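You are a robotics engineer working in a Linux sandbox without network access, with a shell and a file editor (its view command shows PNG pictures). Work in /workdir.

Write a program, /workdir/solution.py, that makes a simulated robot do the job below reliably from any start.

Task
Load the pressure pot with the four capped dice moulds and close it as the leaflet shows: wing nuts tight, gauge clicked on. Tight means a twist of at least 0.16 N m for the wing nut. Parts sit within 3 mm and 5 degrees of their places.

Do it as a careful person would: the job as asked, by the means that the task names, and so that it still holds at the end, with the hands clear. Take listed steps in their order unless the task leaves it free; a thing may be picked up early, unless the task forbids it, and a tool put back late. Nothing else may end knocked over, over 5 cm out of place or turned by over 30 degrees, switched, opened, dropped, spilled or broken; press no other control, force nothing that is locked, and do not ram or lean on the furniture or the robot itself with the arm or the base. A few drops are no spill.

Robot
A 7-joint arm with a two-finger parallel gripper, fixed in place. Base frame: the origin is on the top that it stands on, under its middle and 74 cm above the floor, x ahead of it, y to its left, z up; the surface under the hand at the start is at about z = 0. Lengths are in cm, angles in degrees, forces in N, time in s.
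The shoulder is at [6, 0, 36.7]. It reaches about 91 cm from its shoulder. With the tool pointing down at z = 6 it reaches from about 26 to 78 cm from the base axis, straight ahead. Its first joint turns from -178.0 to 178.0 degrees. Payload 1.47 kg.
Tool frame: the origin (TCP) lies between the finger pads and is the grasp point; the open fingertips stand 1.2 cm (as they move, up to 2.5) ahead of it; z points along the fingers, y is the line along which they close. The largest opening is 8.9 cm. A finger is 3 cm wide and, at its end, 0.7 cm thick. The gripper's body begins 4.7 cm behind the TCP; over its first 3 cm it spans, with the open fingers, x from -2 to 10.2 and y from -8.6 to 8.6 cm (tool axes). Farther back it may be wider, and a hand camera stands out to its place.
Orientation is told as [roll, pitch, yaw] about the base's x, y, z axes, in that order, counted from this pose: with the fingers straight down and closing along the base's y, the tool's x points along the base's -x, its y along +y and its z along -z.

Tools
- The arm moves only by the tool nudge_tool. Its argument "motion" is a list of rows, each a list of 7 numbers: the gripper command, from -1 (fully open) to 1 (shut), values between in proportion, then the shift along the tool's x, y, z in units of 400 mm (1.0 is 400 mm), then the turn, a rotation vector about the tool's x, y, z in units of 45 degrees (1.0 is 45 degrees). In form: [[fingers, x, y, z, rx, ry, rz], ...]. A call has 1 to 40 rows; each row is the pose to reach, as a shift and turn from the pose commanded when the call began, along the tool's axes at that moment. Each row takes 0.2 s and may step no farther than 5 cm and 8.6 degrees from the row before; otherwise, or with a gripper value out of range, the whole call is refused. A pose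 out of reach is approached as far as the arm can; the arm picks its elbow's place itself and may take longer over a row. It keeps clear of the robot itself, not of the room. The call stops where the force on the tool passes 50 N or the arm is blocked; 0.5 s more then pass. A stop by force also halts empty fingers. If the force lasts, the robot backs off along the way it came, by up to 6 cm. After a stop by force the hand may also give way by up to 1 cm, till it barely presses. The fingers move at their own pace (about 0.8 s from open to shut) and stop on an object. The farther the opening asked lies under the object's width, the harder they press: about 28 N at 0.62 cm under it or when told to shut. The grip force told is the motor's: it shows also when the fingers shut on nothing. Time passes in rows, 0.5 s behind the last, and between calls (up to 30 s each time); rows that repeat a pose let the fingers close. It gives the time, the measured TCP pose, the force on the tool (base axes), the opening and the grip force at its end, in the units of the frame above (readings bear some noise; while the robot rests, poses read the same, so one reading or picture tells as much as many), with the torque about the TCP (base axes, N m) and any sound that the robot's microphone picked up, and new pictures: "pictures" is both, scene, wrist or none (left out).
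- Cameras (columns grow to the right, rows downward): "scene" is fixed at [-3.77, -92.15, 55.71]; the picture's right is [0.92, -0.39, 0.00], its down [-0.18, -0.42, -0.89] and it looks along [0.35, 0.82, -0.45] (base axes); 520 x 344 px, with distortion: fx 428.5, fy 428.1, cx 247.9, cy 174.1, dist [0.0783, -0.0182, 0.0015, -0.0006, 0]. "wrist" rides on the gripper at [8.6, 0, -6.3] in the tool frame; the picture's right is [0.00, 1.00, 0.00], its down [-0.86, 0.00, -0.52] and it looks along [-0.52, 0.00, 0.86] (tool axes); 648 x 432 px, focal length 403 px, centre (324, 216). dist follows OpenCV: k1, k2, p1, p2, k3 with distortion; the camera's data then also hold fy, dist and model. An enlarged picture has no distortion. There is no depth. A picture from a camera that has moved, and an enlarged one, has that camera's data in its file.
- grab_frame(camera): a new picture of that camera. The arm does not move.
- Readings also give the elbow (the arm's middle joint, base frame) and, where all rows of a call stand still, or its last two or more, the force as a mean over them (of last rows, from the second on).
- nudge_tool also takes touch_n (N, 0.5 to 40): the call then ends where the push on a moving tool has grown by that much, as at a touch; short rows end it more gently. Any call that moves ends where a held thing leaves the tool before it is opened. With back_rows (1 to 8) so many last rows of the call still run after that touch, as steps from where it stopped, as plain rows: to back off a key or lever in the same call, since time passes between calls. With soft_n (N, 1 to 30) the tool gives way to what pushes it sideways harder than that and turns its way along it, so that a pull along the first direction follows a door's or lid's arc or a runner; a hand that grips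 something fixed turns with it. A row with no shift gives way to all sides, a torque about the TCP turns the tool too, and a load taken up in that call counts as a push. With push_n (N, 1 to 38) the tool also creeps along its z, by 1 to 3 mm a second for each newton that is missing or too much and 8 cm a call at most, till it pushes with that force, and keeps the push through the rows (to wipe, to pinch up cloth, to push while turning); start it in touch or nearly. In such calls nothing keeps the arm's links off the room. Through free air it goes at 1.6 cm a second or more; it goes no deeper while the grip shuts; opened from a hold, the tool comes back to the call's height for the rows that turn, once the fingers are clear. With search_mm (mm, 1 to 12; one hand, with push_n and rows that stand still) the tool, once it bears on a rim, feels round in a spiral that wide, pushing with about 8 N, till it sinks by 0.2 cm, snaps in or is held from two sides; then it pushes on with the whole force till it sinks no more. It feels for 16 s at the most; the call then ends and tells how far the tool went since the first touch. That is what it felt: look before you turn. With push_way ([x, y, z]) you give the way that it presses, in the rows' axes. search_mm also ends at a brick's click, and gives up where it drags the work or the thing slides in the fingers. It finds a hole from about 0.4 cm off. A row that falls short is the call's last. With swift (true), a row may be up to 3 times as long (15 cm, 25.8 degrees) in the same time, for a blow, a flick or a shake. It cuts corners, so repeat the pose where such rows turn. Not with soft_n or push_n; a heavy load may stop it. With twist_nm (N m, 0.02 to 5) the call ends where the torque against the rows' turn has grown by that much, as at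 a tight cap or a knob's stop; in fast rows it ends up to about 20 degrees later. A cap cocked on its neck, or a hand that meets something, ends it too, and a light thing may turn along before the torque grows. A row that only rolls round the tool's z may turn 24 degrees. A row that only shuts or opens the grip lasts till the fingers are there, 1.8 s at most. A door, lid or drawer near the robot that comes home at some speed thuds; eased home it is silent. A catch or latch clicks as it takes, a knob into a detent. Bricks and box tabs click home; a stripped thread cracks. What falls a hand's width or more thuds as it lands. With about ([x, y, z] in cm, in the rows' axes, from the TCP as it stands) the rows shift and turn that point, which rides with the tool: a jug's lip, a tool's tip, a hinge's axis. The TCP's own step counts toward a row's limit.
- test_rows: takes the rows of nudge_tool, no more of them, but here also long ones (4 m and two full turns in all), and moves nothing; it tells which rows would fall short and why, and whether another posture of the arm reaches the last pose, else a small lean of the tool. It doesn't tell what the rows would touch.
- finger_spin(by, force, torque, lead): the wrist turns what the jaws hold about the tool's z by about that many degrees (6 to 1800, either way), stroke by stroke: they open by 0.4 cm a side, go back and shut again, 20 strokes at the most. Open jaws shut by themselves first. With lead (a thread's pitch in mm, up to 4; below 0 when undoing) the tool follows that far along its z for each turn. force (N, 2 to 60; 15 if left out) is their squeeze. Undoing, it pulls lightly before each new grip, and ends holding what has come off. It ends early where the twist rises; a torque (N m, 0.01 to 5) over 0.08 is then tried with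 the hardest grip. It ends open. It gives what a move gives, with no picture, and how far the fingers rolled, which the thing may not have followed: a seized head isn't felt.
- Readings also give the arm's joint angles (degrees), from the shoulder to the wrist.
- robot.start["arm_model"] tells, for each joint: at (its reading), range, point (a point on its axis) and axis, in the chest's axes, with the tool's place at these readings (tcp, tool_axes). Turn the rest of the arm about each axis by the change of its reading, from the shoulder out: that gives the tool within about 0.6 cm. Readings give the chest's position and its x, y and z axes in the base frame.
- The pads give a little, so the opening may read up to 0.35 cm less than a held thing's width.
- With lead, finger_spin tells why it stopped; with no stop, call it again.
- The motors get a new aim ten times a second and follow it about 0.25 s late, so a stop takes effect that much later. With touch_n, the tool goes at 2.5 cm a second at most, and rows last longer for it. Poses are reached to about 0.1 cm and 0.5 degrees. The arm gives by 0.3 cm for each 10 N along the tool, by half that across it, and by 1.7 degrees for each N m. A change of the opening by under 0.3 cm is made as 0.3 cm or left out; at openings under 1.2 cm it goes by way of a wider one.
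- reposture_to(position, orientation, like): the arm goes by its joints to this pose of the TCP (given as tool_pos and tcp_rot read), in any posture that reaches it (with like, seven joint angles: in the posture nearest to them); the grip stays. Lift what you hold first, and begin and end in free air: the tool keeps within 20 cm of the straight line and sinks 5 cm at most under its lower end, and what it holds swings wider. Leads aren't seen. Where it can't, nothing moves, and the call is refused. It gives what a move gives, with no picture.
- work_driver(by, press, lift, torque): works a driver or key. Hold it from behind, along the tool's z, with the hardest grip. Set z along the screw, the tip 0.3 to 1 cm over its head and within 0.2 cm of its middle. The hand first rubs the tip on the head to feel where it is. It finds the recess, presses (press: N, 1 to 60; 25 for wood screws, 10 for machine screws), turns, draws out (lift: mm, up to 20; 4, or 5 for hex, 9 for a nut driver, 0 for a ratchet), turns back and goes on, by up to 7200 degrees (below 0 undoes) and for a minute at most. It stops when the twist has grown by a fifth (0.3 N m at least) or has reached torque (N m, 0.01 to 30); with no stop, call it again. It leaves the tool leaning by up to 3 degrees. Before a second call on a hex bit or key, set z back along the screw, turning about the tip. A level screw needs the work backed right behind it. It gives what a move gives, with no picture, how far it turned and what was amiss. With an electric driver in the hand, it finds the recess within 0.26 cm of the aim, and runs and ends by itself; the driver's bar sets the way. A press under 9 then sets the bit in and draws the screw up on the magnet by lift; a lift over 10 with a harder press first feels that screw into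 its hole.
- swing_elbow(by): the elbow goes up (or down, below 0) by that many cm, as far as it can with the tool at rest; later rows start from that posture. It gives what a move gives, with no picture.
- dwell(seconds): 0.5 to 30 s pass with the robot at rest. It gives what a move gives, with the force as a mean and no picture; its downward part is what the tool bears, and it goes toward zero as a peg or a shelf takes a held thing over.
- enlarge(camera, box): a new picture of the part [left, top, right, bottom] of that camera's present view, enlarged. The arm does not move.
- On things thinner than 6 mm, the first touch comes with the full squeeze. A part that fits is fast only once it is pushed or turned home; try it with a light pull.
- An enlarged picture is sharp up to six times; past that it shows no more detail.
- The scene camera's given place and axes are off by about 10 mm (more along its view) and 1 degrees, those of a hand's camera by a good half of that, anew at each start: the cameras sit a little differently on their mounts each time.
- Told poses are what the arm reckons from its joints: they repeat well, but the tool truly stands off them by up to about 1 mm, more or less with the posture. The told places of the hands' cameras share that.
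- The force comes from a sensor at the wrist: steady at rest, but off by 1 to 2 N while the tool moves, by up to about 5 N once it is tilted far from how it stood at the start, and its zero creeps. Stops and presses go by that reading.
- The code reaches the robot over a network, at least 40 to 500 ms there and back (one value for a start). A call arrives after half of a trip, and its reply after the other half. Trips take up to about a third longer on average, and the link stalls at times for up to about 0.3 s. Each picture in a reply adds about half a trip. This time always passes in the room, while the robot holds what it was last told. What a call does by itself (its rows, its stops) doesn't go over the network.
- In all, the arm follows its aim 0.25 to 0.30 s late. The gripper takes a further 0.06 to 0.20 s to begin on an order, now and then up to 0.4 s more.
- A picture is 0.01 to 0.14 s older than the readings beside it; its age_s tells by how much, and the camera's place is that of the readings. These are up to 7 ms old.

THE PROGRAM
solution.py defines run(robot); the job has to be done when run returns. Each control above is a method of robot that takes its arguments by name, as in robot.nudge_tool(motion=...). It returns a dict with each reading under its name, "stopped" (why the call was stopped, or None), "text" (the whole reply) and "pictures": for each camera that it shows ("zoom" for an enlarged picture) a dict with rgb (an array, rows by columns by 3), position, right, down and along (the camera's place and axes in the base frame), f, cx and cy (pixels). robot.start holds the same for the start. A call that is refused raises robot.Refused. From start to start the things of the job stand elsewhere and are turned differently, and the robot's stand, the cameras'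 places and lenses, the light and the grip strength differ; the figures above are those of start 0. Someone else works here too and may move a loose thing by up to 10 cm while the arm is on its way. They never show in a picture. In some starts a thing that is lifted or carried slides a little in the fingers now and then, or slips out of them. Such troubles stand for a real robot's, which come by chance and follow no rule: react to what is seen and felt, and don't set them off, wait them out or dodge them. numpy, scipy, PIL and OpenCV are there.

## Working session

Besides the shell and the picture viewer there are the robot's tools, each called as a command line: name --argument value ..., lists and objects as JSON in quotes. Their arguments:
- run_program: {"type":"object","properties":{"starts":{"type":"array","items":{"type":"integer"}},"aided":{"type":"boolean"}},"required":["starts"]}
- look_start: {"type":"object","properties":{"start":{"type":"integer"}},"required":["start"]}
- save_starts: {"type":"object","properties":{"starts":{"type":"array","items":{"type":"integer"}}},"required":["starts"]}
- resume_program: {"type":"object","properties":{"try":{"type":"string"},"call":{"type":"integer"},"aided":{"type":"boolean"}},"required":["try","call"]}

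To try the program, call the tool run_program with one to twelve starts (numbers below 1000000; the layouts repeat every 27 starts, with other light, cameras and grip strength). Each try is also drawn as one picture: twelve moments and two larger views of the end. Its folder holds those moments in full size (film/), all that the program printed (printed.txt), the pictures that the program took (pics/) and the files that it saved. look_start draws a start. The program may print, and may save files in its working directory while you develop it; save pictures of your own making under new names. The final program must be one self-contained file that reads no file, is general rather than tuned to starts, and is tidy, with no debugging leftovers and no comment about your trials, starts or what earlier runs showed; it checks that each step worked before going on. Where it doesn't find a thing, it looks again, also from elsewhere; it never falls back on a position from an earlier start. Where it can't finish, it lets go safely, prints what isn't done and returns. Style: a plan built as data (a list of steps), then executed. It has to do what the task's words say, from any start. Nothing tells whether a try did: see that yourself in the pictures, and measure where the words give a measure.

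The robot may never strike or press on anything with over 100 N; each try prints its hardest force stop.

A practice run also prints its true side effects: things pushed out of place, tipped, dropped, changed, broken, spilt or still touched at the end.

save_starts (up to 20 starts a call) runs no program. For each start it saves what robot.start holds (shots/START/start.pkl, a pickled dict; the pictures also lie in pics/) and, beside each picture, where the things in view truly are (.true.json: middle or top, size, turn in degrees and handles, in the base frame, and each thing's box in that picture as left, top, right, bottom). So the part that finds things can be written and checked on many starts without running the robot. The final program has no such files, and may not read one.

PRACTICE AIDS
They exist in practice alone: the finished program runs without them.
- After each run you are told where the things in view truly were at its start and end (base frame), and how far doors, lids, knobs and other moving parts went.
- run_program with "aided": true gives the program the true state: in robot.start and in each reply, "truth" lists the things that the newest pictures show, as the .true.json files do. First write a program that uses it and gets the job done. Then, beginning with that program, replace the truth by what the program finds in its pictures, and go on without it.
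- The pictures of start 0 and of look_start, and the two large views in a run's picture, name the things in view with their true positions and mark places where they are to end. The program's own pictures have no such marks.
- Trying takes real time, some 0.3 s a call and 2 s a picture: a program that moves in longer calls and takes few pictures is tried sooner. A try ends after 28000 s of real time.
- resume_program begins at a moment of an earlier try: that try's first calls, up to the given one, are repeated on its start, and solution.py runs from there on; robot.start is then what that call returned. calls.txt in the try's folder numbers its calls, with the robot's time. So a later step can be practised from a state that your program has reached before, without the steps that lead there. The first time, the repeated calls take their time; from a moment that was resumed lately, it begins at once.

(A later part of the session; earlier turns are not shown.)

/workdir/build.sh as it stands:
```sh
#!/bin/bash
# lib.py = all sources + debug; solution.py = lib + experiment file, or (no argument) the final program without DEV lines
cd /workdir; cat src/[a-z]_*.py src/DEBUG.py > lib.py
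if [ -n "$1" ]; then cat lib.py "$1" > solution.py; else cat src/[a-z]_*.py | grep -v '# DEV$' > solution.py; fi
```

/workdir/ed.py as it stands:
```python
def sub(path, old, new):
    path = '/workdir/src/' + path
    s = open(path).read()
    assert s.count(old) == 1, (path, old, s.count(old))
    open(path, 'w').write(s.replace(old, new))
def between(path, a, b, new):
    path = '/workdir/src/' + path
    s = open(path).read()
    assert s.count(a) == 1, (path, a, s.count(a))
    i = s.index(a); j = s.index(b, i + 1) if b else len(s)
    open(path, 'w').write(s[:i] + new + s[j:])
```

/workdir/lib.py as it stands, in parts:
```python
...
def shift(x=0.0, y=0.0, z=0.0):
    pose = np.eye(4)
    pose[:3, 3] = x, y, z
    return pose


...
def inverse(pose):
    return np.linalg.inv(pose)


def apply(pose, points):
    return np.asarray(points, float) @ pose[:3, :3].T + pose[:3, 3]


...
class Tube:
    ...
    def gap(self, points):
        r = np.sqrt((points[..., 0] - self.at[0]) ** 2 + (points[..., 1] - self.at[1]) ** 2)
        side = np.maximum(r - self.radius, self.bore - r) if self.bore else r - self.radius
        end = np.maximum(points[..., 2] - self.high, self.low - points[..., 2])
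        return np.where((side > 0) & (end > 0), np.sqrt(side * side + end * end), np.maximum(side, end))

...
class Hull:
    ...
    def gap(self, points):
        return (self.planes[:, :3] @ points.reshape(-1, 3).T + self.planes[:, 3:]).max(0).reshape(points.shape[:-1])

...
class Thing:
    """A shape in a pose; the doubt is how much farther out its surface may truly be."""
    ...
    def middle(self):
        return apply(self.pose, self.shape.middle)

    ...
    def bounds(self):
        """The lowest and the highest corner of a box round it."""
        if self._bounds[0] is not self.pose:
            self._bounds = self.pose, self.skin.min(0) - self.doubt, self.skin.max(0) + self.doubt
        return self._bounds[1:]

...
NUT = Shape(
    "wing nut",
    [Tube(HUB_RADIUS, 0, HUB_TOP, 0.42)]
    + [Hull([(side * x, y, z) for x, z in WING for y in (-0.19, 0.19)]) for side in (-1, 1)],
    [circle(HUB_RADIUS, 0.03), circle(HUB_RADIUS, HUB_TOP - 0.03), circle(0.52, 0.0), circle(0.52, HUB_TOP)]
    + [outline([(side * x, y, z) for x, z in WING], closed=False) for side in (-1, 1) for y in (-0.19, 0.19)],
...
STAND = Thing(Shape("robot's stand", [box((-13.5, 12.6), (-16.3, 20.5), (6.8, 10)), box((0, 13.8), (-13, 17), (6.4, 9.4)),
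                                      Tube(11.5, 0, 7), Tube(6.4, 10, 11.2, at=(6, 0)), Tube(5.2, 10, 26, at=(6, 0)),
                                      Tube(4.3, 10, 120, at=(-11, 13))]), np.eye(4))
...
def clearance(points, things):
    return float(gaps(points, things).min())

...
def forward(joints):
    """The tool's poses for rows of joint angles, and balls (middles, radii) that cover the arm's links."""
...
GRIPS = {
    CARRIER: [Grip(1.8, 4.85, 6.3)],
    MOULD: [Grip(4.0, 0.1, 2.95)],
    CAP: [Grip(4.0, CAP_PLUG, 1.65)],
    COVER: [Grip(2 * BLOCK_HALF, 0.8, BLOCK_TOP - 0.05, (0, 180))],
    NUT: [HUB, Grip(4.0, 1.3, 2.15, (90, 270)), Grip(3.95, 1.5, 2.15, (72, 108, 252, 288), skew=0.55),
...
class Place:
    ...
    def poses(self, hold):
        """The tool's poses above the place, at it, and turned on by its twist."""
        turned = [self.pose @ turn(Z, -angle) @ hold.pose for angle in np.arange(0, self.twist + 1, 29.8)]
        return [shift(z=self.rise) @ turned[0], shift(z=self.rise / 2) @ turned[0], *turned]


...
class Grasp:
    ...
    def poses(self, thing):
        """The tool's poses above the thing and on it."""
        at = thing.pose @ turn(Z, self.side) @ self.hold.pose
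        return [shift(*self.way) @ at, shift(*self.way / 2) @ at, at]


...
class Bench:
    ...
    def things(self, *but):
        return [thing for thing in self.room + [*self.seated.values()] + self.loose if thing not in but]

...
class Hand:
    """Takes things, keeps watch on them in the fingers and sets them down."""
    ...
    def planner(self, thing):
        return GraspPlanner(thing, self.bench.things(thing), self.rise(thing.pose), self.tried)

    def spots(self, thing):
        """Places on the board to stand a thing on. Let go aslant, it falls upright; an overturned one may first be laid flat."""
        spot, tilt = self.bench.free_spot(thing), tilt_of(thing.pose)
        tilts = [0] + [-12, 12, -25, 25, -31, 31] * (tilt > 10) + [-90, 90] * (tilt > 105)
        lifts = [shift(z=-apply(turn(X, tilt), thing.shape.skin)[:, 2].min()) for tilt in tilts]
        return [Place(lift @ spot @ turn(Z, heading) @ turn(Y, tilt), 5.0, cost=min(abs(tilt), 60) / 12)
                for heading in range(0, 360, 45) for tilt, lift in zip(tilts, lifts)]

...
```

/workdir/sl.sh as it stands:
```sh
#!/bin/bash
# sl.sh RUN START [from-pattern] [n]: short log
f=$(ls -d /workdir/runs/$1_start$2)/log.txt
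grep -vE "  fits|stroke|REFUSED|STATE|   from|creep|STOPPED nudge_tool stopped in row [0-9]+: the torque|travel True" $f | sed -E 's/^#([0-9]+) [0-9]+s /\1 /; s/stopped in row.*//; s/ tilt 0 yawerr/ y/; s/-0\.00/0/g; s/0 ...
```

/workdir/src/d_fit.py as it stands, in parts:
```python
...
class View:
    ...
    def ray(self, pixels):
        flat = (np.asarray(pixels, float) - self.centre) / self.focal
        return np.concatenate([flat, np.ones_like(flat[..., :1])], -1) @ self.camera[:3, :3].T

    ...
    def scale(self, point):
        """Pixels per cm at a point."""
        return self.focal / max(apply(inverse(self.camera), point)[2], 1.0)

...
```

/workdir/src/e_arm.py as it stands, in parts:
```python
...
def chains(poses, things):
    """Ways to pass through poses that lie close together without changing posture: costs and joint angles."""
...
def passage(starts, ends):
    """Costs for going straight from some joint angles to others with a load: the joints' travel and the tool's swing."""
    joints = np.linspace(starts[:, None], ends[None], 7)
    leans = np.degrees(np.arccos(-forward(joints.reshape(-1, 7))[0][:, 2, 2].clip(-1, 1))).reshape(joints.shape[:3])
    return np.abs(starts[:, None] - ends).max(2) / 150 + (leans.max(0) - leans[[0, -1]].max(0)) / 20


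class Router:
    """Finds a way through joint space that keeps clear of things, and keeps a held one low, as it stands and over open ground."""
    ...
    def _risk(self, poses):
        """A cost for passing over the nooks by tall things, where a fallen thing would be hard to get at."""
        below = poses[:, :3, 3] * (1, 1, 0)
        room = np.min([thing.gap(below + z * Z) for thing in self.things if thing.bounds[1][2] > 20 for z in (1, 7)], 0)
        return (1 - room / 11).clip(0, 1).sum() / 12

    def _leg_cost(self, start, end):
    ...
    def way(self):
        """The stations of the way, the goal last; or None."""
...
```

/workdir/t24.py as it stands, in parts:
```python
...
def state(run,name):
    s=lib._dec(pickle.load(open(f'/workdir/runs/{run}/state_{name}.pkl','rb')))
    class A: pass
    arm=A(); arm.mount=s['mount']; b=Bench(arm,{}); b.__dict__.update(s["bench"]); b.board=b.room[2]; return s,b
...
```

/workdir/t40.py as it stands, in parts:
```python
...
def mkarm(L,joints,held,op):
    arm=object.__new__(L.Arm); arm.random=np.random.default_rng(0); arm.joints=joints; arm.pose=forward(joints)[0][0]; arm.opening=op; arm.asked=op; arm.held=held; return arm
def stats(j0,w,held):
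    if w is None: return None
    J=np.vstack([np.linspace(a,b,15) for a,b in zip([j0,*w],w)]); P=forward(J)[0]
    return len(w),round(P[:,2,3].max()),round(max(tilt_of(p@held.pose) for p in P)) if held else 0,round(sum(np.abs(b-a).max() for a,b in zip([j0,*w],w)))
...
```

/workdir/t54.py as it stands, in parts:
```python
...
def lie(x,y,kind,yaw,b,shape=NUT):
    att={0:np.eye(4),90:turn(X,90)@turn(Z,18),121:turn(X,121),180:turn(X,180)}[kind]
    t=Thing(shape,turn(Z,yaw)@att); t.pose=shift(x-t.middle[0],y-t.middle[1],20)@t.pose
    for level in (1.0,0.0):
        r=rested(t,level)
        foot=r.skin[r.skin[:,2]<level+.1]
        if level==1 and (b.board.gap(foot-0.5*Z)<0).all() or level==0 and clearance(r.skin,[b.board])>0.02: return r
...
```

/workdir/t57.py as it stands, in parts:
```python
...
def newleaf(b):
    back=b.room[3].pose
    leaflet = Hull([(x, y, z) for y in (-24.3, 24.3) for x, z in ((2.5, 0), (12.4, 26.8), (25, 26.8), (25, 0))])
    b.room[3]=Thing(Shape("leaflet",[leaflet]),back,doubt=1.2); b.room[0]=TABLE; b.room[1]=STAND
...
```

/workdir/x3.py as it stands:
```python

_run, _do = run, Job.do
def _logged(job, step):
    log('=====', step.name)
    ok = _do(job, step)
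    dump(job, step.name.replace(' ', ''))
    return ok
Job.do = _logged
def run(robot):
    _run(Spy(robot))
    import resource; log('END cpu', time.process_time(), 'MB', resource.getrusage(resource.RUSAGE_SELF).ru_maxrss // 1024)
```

resume_program --try "037_start89" --call 1081

```text
start 89: the program ran to its end; ended at 2264 s after 126 calls; force stops 0; side effects: none; picture: runs/039_start89/film.png
truly, at the start (base frame, cm): mould carrier middle [37.8, 6.0, 4.2], turned -135.0 degrees; dice mould middle [48.1, 21.9, 2.5], turned 45.0 degrees; mould cap middle [63.8, 14.7, 1.1], turned -77.0 degrees; dice mould middle [42.9, 16.7, 2.5], turned 45.0 degrees; mould cap middle [56.3, 3.2, 1.9], turned 45.0 degrees; dice mould middle [53.4, 16.6, 2.5], turned 45.0 degrees; mould cap middle [64.6, -0.8, 1.9], turned 23.0 degrees; dice mould middle [48.2, 11.4, 2.5], turned 45.0 degrees; mould cap middle [44.1, -6.4, 1.9], turned 170.0 degrees; pot cover middle [11.9, -34.1, 3.5], turned 135.0 degrees; wing nut middle [-6.7, -22.2, 1.1], turned -44.0 degrees; wing nut middle [-13.6, -27.7, 1.1], turned -127.0 degrees; wing nut middle [0.2, -22.1, 2.1], turned 5.0 degrees; wing nut middle [-7.6, -36.2, 2.1], turned -144.0 degrees; pressure gauge middle [37.2, -22.8, 2.9], turned 112.0 degrees; teal t-shirt middle [76.0, 32.6, 4.6], its own corners (two of the hem, then the upper outer ends) [[78.3, 34.2, 4.6], [68.7, 38.5, 0.1], [76.7, 35.6, 0.1], [72.8, 19.0, 0.1]], the middle of its top edge [73.2, 31.4, 0.7], 12% lying open
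truly, at the end (base frame, cm): pot cover middle [25.8, -11.7, 11.3], turned -135.0 degrees; wing nut middle [25.9, -2.6, 10.5], turned -161.0 degrees; wing nut middle [-11.6, -29.3, 1.1], turned -128.0 degrees; wing nut middle [25.8, -20.6, 10.5], turned -95.0 degrees; wing nut middle [16.8, -11.6, 10.5], turned -122.0 degrees; pressure gauge middle [25.8, -11.7, 14.3], turned -136.0 degrees; pressure pot middle [25.8, -11.6, 6.0], turned -135.0 degrees; blue carrying board middle [28.3, -14.1, 0.5], turned -135.0 degrees; pot leaflet middle [47.5, -36.1, 13.3], turned -134.0 degrees
```

```bash
cd /workdir; ./sl.sh 038 85 . 45 165; echo; ./sl.sh 039 89 . 20 150; grep -E "stroke|creep" runs/039_start89/log.txt | cut -c1-120; echo; awk '/===== wing nut 3/{f=1} /===== wing nut 4/{f=0} f' runs/037_start89/log.txt | grep -vE "stroke|REFUSED|  from|fits" | cut -c1-150
```

```text
2 ===== wing nut 4
48 pot [26.64 -9.84 8.81] -90.09 .71 moved [.03 -.03] -.03 mount [.17 -.28 .29] [.71 .38 .14]
55 survey [('gau', 42, -1, .66), ('win', 13, -13, .39), ('win', 13, 20, .34)]
66 inspect wing nut 2 [14.10 -11.55 .84] tilt 90 score .09
73 inspect wing nut 2 [13.70 18.48 1.89] tilt 121.78 score .26
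95 inspect wing nut 2 [21.81 -11.84 10.17] tilt 121.04 score .82
95 REGRASP 4.00 60 90
102 hover [-.02 .07 0] .85
107 grip 4.00 28.00 [-.79 1.14 -1.24] [-.03 .01 -.02]
108 gripped [0 -.02 -.03] [.10 -1.60 -.19] .81
117 STOPPED reposture_to the held thing left the tool; the commanded pose is now the measured one
117 SOUND heard: thud
117 TROUBLE wing nut 4 it has slipped out of the fingers
117 SLIP at [-24.65 -36.58 11.36] 121.56
118 SOUND heard: thud
126 pot [26.66 -9.84 8.80] -90.17 .70 moved [.02 -.01] -.08 mount [.17 -.28 .29] [.71 .38 .14]
134 inspect wing nut 2 [-25.28 -35.20 2.31] tilt 92.09 score .30
142 inspect wing nut 2 [21.07 -7.56 9.08] tilt 84.03 score .34
176 pot [26.62 -9.85 8.80] -90.17 .75 moved [-.01 .02] .25 mount [.17 -.28 .29] [.71 .38 .14]
183 survey [('gau', 42, -1, .69), ('win', 48, -34, .31), ('win', 13, 22, .3)]
191 inspect wing nut 2 [49.83 -34.27 .84] tilt 90 score .69
191 TROUBLE wing nut 4 there is no way to grasp it
201 pot [26.64 -9.84 8.80] -90.25 .71 moved [.01 .01] -.08 mount [.17 -.28 .29] [.71 .38 .14]
215 inspect wing nut 2 [11.75 22.55 5.76] tilt 90.33 score .32
255 inspect wing nut 2 [49.84 -34.27 .84] tilt 90 score .71
255 TROUBLE wing nut 4 there is no way to grasp it
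288 pot [26.62 -9.85 8.79] -90.28 .77 moved [0 -.03] -.16 mount [.17 -.28 .29] [.71 .38 .14]
295 survey [('gau', 42, -1, .5), ('win', 48, -34, .28), ('win', 12, 21, .27), ('win', 12, -4, .26)]
303 inspect wing nut 2 [49.81 -34.27 .84] tilt 90 score .71
303 TROUBLE wing nut 4 there is no way to grasp it
313 pot [26.63 -9.85 8.79] -90.17 .70 moved [.02 0] .11 mount [.17 -.28 .29] [.71 .38 .14]
322 inspect wing nut 2 [13.23 18.25 1.10] tilt 0 score .21
332 inspect wing nut 2 [12.68 -5.06 2.10] tilt 0 score .19
340 inspect wing nut 2 [49.82 -34.27 .84] tilt 90 score .68
340 TROUBLE wing nut 4 there is no way to grasp it
349 pot [26.64 -9.85 8.79] -90.07 .75 moved [0 0] .10 mount [.17 -.28 .29] [.71 .38 .14]
357 inspect wing nut 2 [49.81 -34.24 .84] tilt 90 score .61
357 TROUBLE wing nut 4 there is no way to grasp it
367 pot [26.64 -9.83 8.78] -90.06 .74 moved [0 .01] .02 mount [.17 -.28 .29] [.71 .38 .14]
375 inspect wing nut 2 [49.79 -34.26 .84] tilt 90 score .69
375 TROUBLE wing nut 4 there is no way to grasp it
418 pot [26.61 -9.83 8.78] -90.10 .77 moved [.03 0] .15 mount [.17 -.28 .29] [.71 .38 .14]
426 survey [('gau', 42, -1, .66), ('win', 48, -34, .27), ('win', 14, 34, .23), ('win', 46, -53, .23)]
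435 inspect wing nut 2 [49.77 -34.24 .84] tilt 90 score .63
435 TROUBLE wing nut 4 there is no way to grasp it

2 ===== wing nut 4
11 check wing nut 4 [-.01 -.08 .09] [-.61 .51 65.20] .78
23 hover [0 -.02 0] .81
29 grip 1.67 21.30 [-.42 -.66 1.14] [0 .01 .15]
30 gripped [-.07 0 .02] [-.08 1.61 .25] .81
46 pot [25.84 -11.70 8.77] -134.93 .73 moved [-.02 -.08] -.37 mount [-.18 .45 -.46] [-.28 -.24 .06]
54 check wing nut 4 [-.06 -.08 .03] [0 -.59 13.21] .72
54 ===== gauge
64 inspect gauge 2 [37.20 -22.76 2.90] tilt 0 score .78
72 hover [-.03 -.01 0] .74
77 grip 4.36 27.20 [-.07 -.41 1.25] [-.03 -.01 -.02]
78 gripped [-.03 .02 -.02] [.01 .51 -.13] .60
98 in hand [0 -.02 .30] [0 .10 .01] .76
98 SLID
99 base [-.06 .06 0] .68
105 down [0 0] [-.01 -.04 .01] [-.76 .12 3.52]
106 in hand [.02 .01 -.03] [0 -.08 .03] .74
107 face 4.22
109 in hand [.02 .01 -.02] [0 .03 -.01] .75
110 face -1.38
#31 1963s stroke 0 130.30 [16.87 -11.65 12.37] [0.22 0.46 0.06] 0.00 1.67
#33 1975s stroke 1 102.70 [16.88 -11.57 12.24] [0.12 0.46 0.16] -0.15 1.67
#34 1977s   creep 0.03 1.67 -124.80
#35 1984s   creep -0.04 1.60 -139.70
#36 1987s   creep 0.32 1.64 -141.60
#37 1990s   creep 0.37 1.67 -144.40

#853 2328s ===== wing nut 3
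#861 2353s inspect wing nut 2 [-13.59 -27.71 1.10] tilt 0.00 score 0.65
#869 2380s hover [0.03 -0.03 0.00] 0.65
#873 2385s grip 1.67 22.40 [0.35 -0.28 0.53] [-0.02 -0.01 -0.03]
#874 2386s gripped [-0.04 0.01 0.03] [0.05 3.24 0.32] 0.76
#880 2406s   travel True 2 [26, 20, -58, 131, -153, -41, -20] [35, -12, 17]
#883 2409s in hand [0.08 0.00 0.34] [-0.00 -0.23 0.24] 0.79
#883 2409s SLID
#884 2411s base [-0.04 0.01 -0.00] 0.73
#889 2426s down [0.00 0.00] [-0.03 0.02 0.02] [-1.06 0.18 2.83]
#894 2450s pull True [0.03 0.01 0.07] [-0.80 0.10 1.50]
#902 2495s TROUBLE wing nut 3 it has slipped out of the fingers
#903 2498s STOPPED nudge_tool stopped in row 2: the held thing left the tool; the commanded pose is now the measured one
#910 2510s pot [25.82 -11.61 8.81] -134.77 0.76 moved [-0.03 0.03] -0.11 mount [-0.18 0.45 -0.46] [-0.28 -0.24 0.06]
#917 2523s check wing nut 3 [0.00 -0.01 0.47] [0.53 -0.21 -74.05] 0.67
#926 2537s hover [-0.05 0.04 0.00] 0.83
#931 2545s grip 1.67 23.10 [-0.16 -0.03 0.96] [-0.03 -0.03 -0.02]
#932 2546s gripped [-0.06 -0.01 0.04] [0.01 1.38 -0.21] 0.83
#937 2572s pull True [0.00 0.01 0.00] [1.30 -0.20 0.90]
#950 2641s STOPPED nudge_tool stopped in row 7: the torque grew by the amount asked; the commanded pose is now the measured one
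#951 2643s   creep 0.06 1.67 44.10
#952 2648s STOPPED nudge_tool stopped in row 10: the torque grew by the amount asked; the commanded pose is now the measured one
#952 2648s   creep 0.06 1.60 28.80
#953 2650s   creep 0.58 1.67 26.80
#964 2672s pot [25.82 -11.60 8.81] -134.77 0.76 moved [0.00 0.01] -0.00 mount [-0.18 0.45 -0.46] [-0.28 -0.24 0.06]
#971 2684s check wing nut 3 [-0.02 -0.02 0.03] [-0.13 -0.15 5.13] 0.79
#971 2684s STATE wingnut3 clock 1773.00
```

View /workdir/runs/038_start85/film.png

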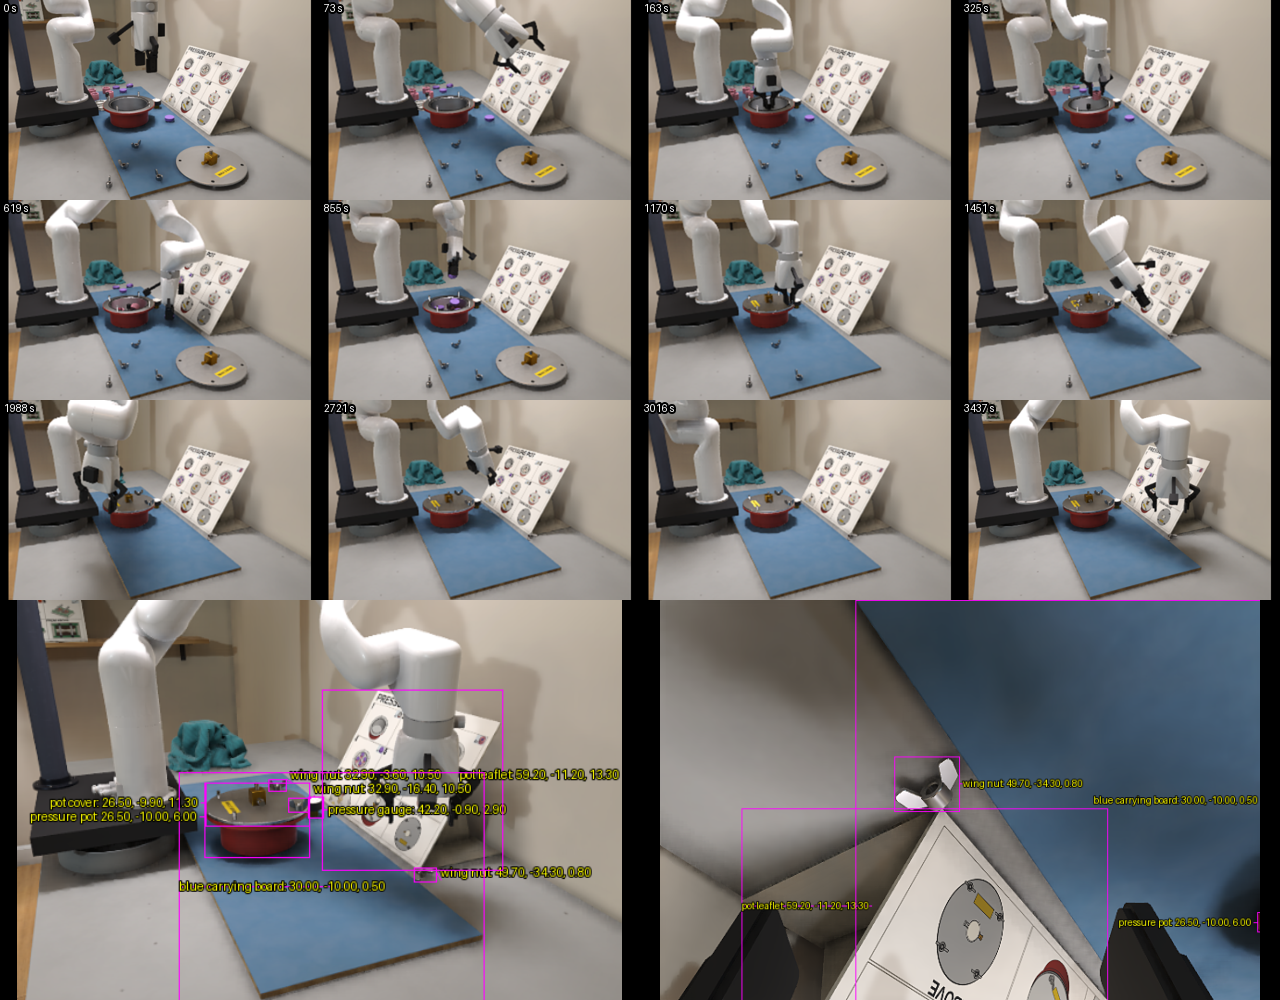

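View /workdir/runs/037_start89/film.png

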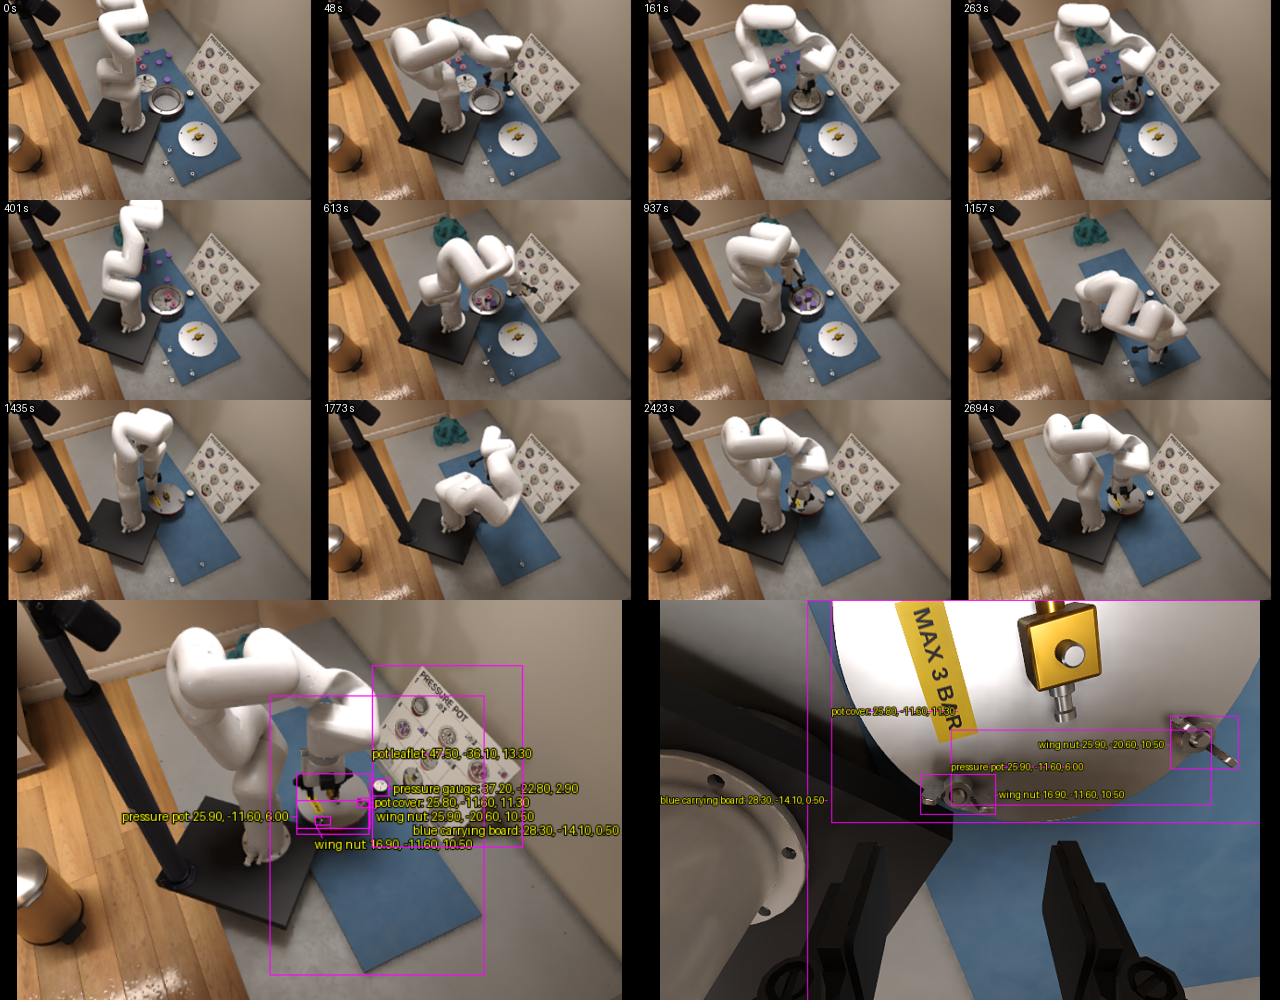

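```bash
cd /workdir && cat > e55.py <<'EOF'
from ed import *
between('e_arm.py', '    def _risk(self, poses):', '    def _leg_cost(self, start, end):', '''    def _risk(self, poses):
        """A cost for straying from the board or over the nooks by tall things, where a fallen thing would be hard to get at."""
        below = poses[:, :3, 3] * (1, 1, 0)
        room = np.min([thing.gap(below + z * Z) for thing in self.things if thing.bounds[1][2] > 20 for z in (1, 7)], 0)
        astray = next(thing for thing in self.things if thing.shape.name == "board").gap(below)
        return ((1 - room / 11).clip(0, 1) + (astray / 4 - 2).clip(0)).sum() / 12

''')
EOF
python e55.py && ./build.sh x3.py && cat > t59.py <<'EOF'
from t57 import *
import sys
risk=Router._risk
def expo(j0,w,b):
    J=np.vstack([np.linspace(a,c,2+int(np.abs(c-a).max()/4))[1:] for a,c in zip([j0,*w],w)]); P=forward(J)[0]
    below=P[:,:3,3]*(1,1,0); leaf=b.room[3].gap(below+Z); st=np.minimum(STAND.gap(below+Z),STAND.gap(below+7*Z))
    return int((leaf<6).sum()),int((st<6).sum()),round(b.board.gap(below).max()),len(J)
rng=np.random.default_rng(int(sys.argv[2])); T=time.time()
s,b=state(sys.argv[1],'wingnut3'); newleaf(b); h=Hand(None,b); k=0
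while time.time()-T<200:
    k+=1
    if k%2:
        nut=lie(21.8,-11.8,121,rng.uniform(0,360),b); nut.pose=shift(z=8.42)@nut.pose
    else:
        x,y=apply(b.board.pose,(rng.uniform(-22,10),rng.uniform(-42,-14),0))[:2]; nut=lie(x,y,int(rng.choice([90,121,180])),rng.uniform(0,360),b)
    if nut is None or clearance(nut.skin,[STAND,*b.seated.values()])<-0.1: continue
    b.loose=[nut]; c=h.planner(nut).grasp(h.spots(nut),GRIPS[NUT])
    if not c: continue
    grasp,place=c; things=b.things(nut); then=chains(place.poses(grasp.hold),things); costs,ways=chains(grasp.poses(nut),b.things())
    if not len(ways): continue
    costs=costs+(passage(ways[:,0],then[1][:60:3,0])+then[0][:60:3]).min(1); j0=ways[costs.argmin(),0]
    c2=then[0]+passage(j0[None],then[1][:,0])[0]; goal=then[1][c2.argmin(),0]
    held=Thing(NUT,inverse(grasp.poses(nut)[-1])@nut.pose); out=[]
    for i,f in enumerate((lambda s,p:0,risk)):
        Router._risk=f; t0=time.time(); w=Router(mkarm(lib,j0,held,4.0),goal,things).way()
        out.append(None if w is None else (expo(j0,w,b),stats(j0,w,held)[:2],round(time.time()-t0)))
    print(nut.middle.round(),place.pose[:2,3].round(),round(np.abs(goal-j0).max()),out,flush=True)
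EOF
(timeout 280 python t59.py 037_start85 1 > o1.txt 2>&1 &) ; timeout 280 python t59.py 037_start89 2 > o2.txt 2>&1; sleep 8; cat o1.txt o2.txt; awk 'NR>=1' runs/038_start85/log.txt | sed -n '/#108/,/#118/p' | cut -c1-170
```

```text
[ 38. -48.   2.] [ 36. -41.] 59 [((0, 0, 0, 21), (2, 15), 4), ((0, 0, 0, 21), (2, 15), 4)]
[ 22. -12.  10.] [ 21. -31.] 122 [((0, 0, 0, 39), (3, 22), 8), ((0, 0, 0, 39), (3, 22), 8)]
[ 34. -40.   2.] [ 35. -41.] 113 [((0, 0, 4, 33), (2, 17), 5), ((0, 0, 4, 33), (2, 17), 5)]
[ 22. -12.  10.] [ 21. -31.] 84 [((0, 0, 0, 21), (1, 18), 0), ((0, 0, 0, 21), (1, 18), 0)]
[ 32. -37.   2.] [ 32. -37.] 120 [((0, 0, 0, 31), (2, 17), 4), ((0, 0, 0, 31), (2, 17), 4)]
[ 22. -12.  10.] [ 21. -31.] 91 [((0, 0, 0, 26), (2, 22), 5), ((0, 0, 0, 26), (2, 22), 6)]
[ 23. -48.   2.] [ 23. -47.] 140 [((0, 0, 16, 39), (2, 17), 4), ((0, 0, 1, 41), (2, 24), 7)]
[ 22. -12.  10.] [ 21. -31.] 104 [((0, 0, 0, 40), (3, 22), 8), ((0, 0, 0, 40), (3, 22), 8)]
[ 16. -31.   2.] [ 17. -32.] 81 [((0, 0, 1, 21), (2, 14), 3), ((0, 0, 1, 21), (2, 14), 3)]
[ 22. -12.  10.] [ 21. -31.] 81 [((0, 0, 0, 21), (1, 17), 0), ((0, 0, 0, 21), (1, 17), 0)]
[ 39. -32.   2.] [ 38. -32.] 102 [((5, 0, 0, 42), (3, 17), 7), ((0, 0, 0, 43), (3, 17), 7)]
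[ 22. -12.  10.] [ 21. -31.] 91 [((0, 0, 0, 26), (2, 22), 4), ((0, 0, 0, 26), (2, 22), 5)]
[ 22. -12.  10.] [ 21. -31.] 153 [((0, 0, 0, 40), (2, 23), 8), ((0, 0, 0, 40), (2, 23), 8)]
[ 22. -12.  10.] [ 21. -32.] 198 [((8, 0, 0, 67), (3, 19), 16), ((2, 0, 0, 64), (3, 19), 58)]
[-12. -31.   2.] [-10. -33.] 123 [((0, 0, 0, 39), (3, 17), 8), ((0, 0, 0, 39), (3, 17), 9)]
[ 22. -12.  10.] [ 21. -32.] 165 [((7, 0, 0, 47), (3, 22), 10), ((7, 0, 0, 47), (3, 22), 10)]
[ -1. -38.   2.] [ -1. -37.] 141 [((0, 0, 0, 36), (2, 16), 6), ((0, 0, 0, 36), (2, 16), 5)]
[ 22. -12.  10.] [ 21. -32.] 198 [((9, 0, 2, 60), (4, 20), 11), ((0, 0, 1, 59), (3, 18), 13)]
#108 1773s gripped [-0.00 -0.02 -0.03] [0.10 -1.60 -0.19] 0.81
#117 1802s STOPPED reposture_to the held thing left the tool; the commanded pose is now the measured one
#117 1802s SOUND heard: thud
#117 1802s TROUBLE wing nut 4 it has slipped out of the fingers
#117 1802s SLIP at [-24.65 -36.58 11.36] 121.56
#118 1804s SOUND heard: thud
```

```bash
cd /workdir && cp -r src src_bak55 && ./build.sh && python - <<'EOF'
import ast,re,sys
s=open('/workdir/solution.py').read(); t=ast.parse(s)
print(len(s.split('\n')),'lines; longest',max(map(len,s.split('\n'))))
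print([l for l in s.split('\n') if re.search(r'\blog\(|truth|DEV|open\(',l)])
names={n.id for n in ast.walk(t) if isinstance(n,ast.Name) and isinstance(n.ctx,ast.Load)}|{n.attr for n in ast.walk(t) if isinstance(n,ast.Attribute)}
defs={n.name for n in ast.walk(t) if isinstance(n,(ast.FunctionDef,ast.ClassDef))}|{n.id for b in t.body if isinstance(b,ast.Assign) for x in b.targets for n in ast.walk(x) if isinstance(n,ast.Name)}
imps={a.asname or a.name for n in ast.walk(t) if isinstance(n,(ast.Import,ast.ImportFrom)) for a in n.names}
print('unused',sorted(d for d in defs|imps if d not in names and not d.startswith('__')))
import builtins
stored={n.id for n in ast.walk(t) if isinstance(n,ast.Name) and isinstance(n.ctx,ast.Store)}|{a.arg for a in ast.walk(t) if isinstance(a,ast.arg)}|{h.name for h in ast.walk(t) if isinstance(h,ast.ExceptHandler)}
print('undefined',{n.id for n in ast.walk(t) if isinstance(n,ast.Name)}-stored-defs-imps-set(dir(builtins)))
print([l for l in s.split('\n') if '#' in l])
sys.path.insert(0,'/workdir'); import solution; print(len(solution.PLAN))
EOF
grep -n "at_height\|\.ray(" solution.py
```

```text
2101 lines; longest 134
['    return np.log(cv2.GaussianBlur(view.rgb.astype(np.float32), (0, 0), blur) + 8)']
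unused ['at_height']
undefined set()
['# ---------------------------------------------------------------- poses', '# ---------------------------------------------------------------- shapes', "# ---------------------------------------------------------------- the arm's kinematics", '# ---------------------------------------------------------------- fitting shapes to pictures', '# ---------------------------------------------------------------- moving the arm', '# ---------------------------------------------------------------- choosing grasps', '# ---------------------------------------------------------------- finding things in views from above', '# ---------------------------------------------------------------- knowing where things are', '# ---------------------------------------------------------------- picking and placing', '# ---------------------------------------------------------------- the job', '# A step that comes up a second time is looked over, and only done again if its part has come off.']
18
519:    def at_height(self, pixels, z):
520:        ray = self.ray(pixels)
```

```bash
cd /workdir && python - <<'EOF'
from ed import *
between('d_fit.py', '    def ray(self, pixels):', '    def scale(self, point):', '')
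EOF
./build.sh && grep -n "at_height\|\.ray(" solution.py; python -c "import solution; print('ok')"; cp solution.py final_v1.py; md5sum solution.py
```

```text
ok
00ceb85e6c01fbe609fa4ea8b065cce1  solution.py
```

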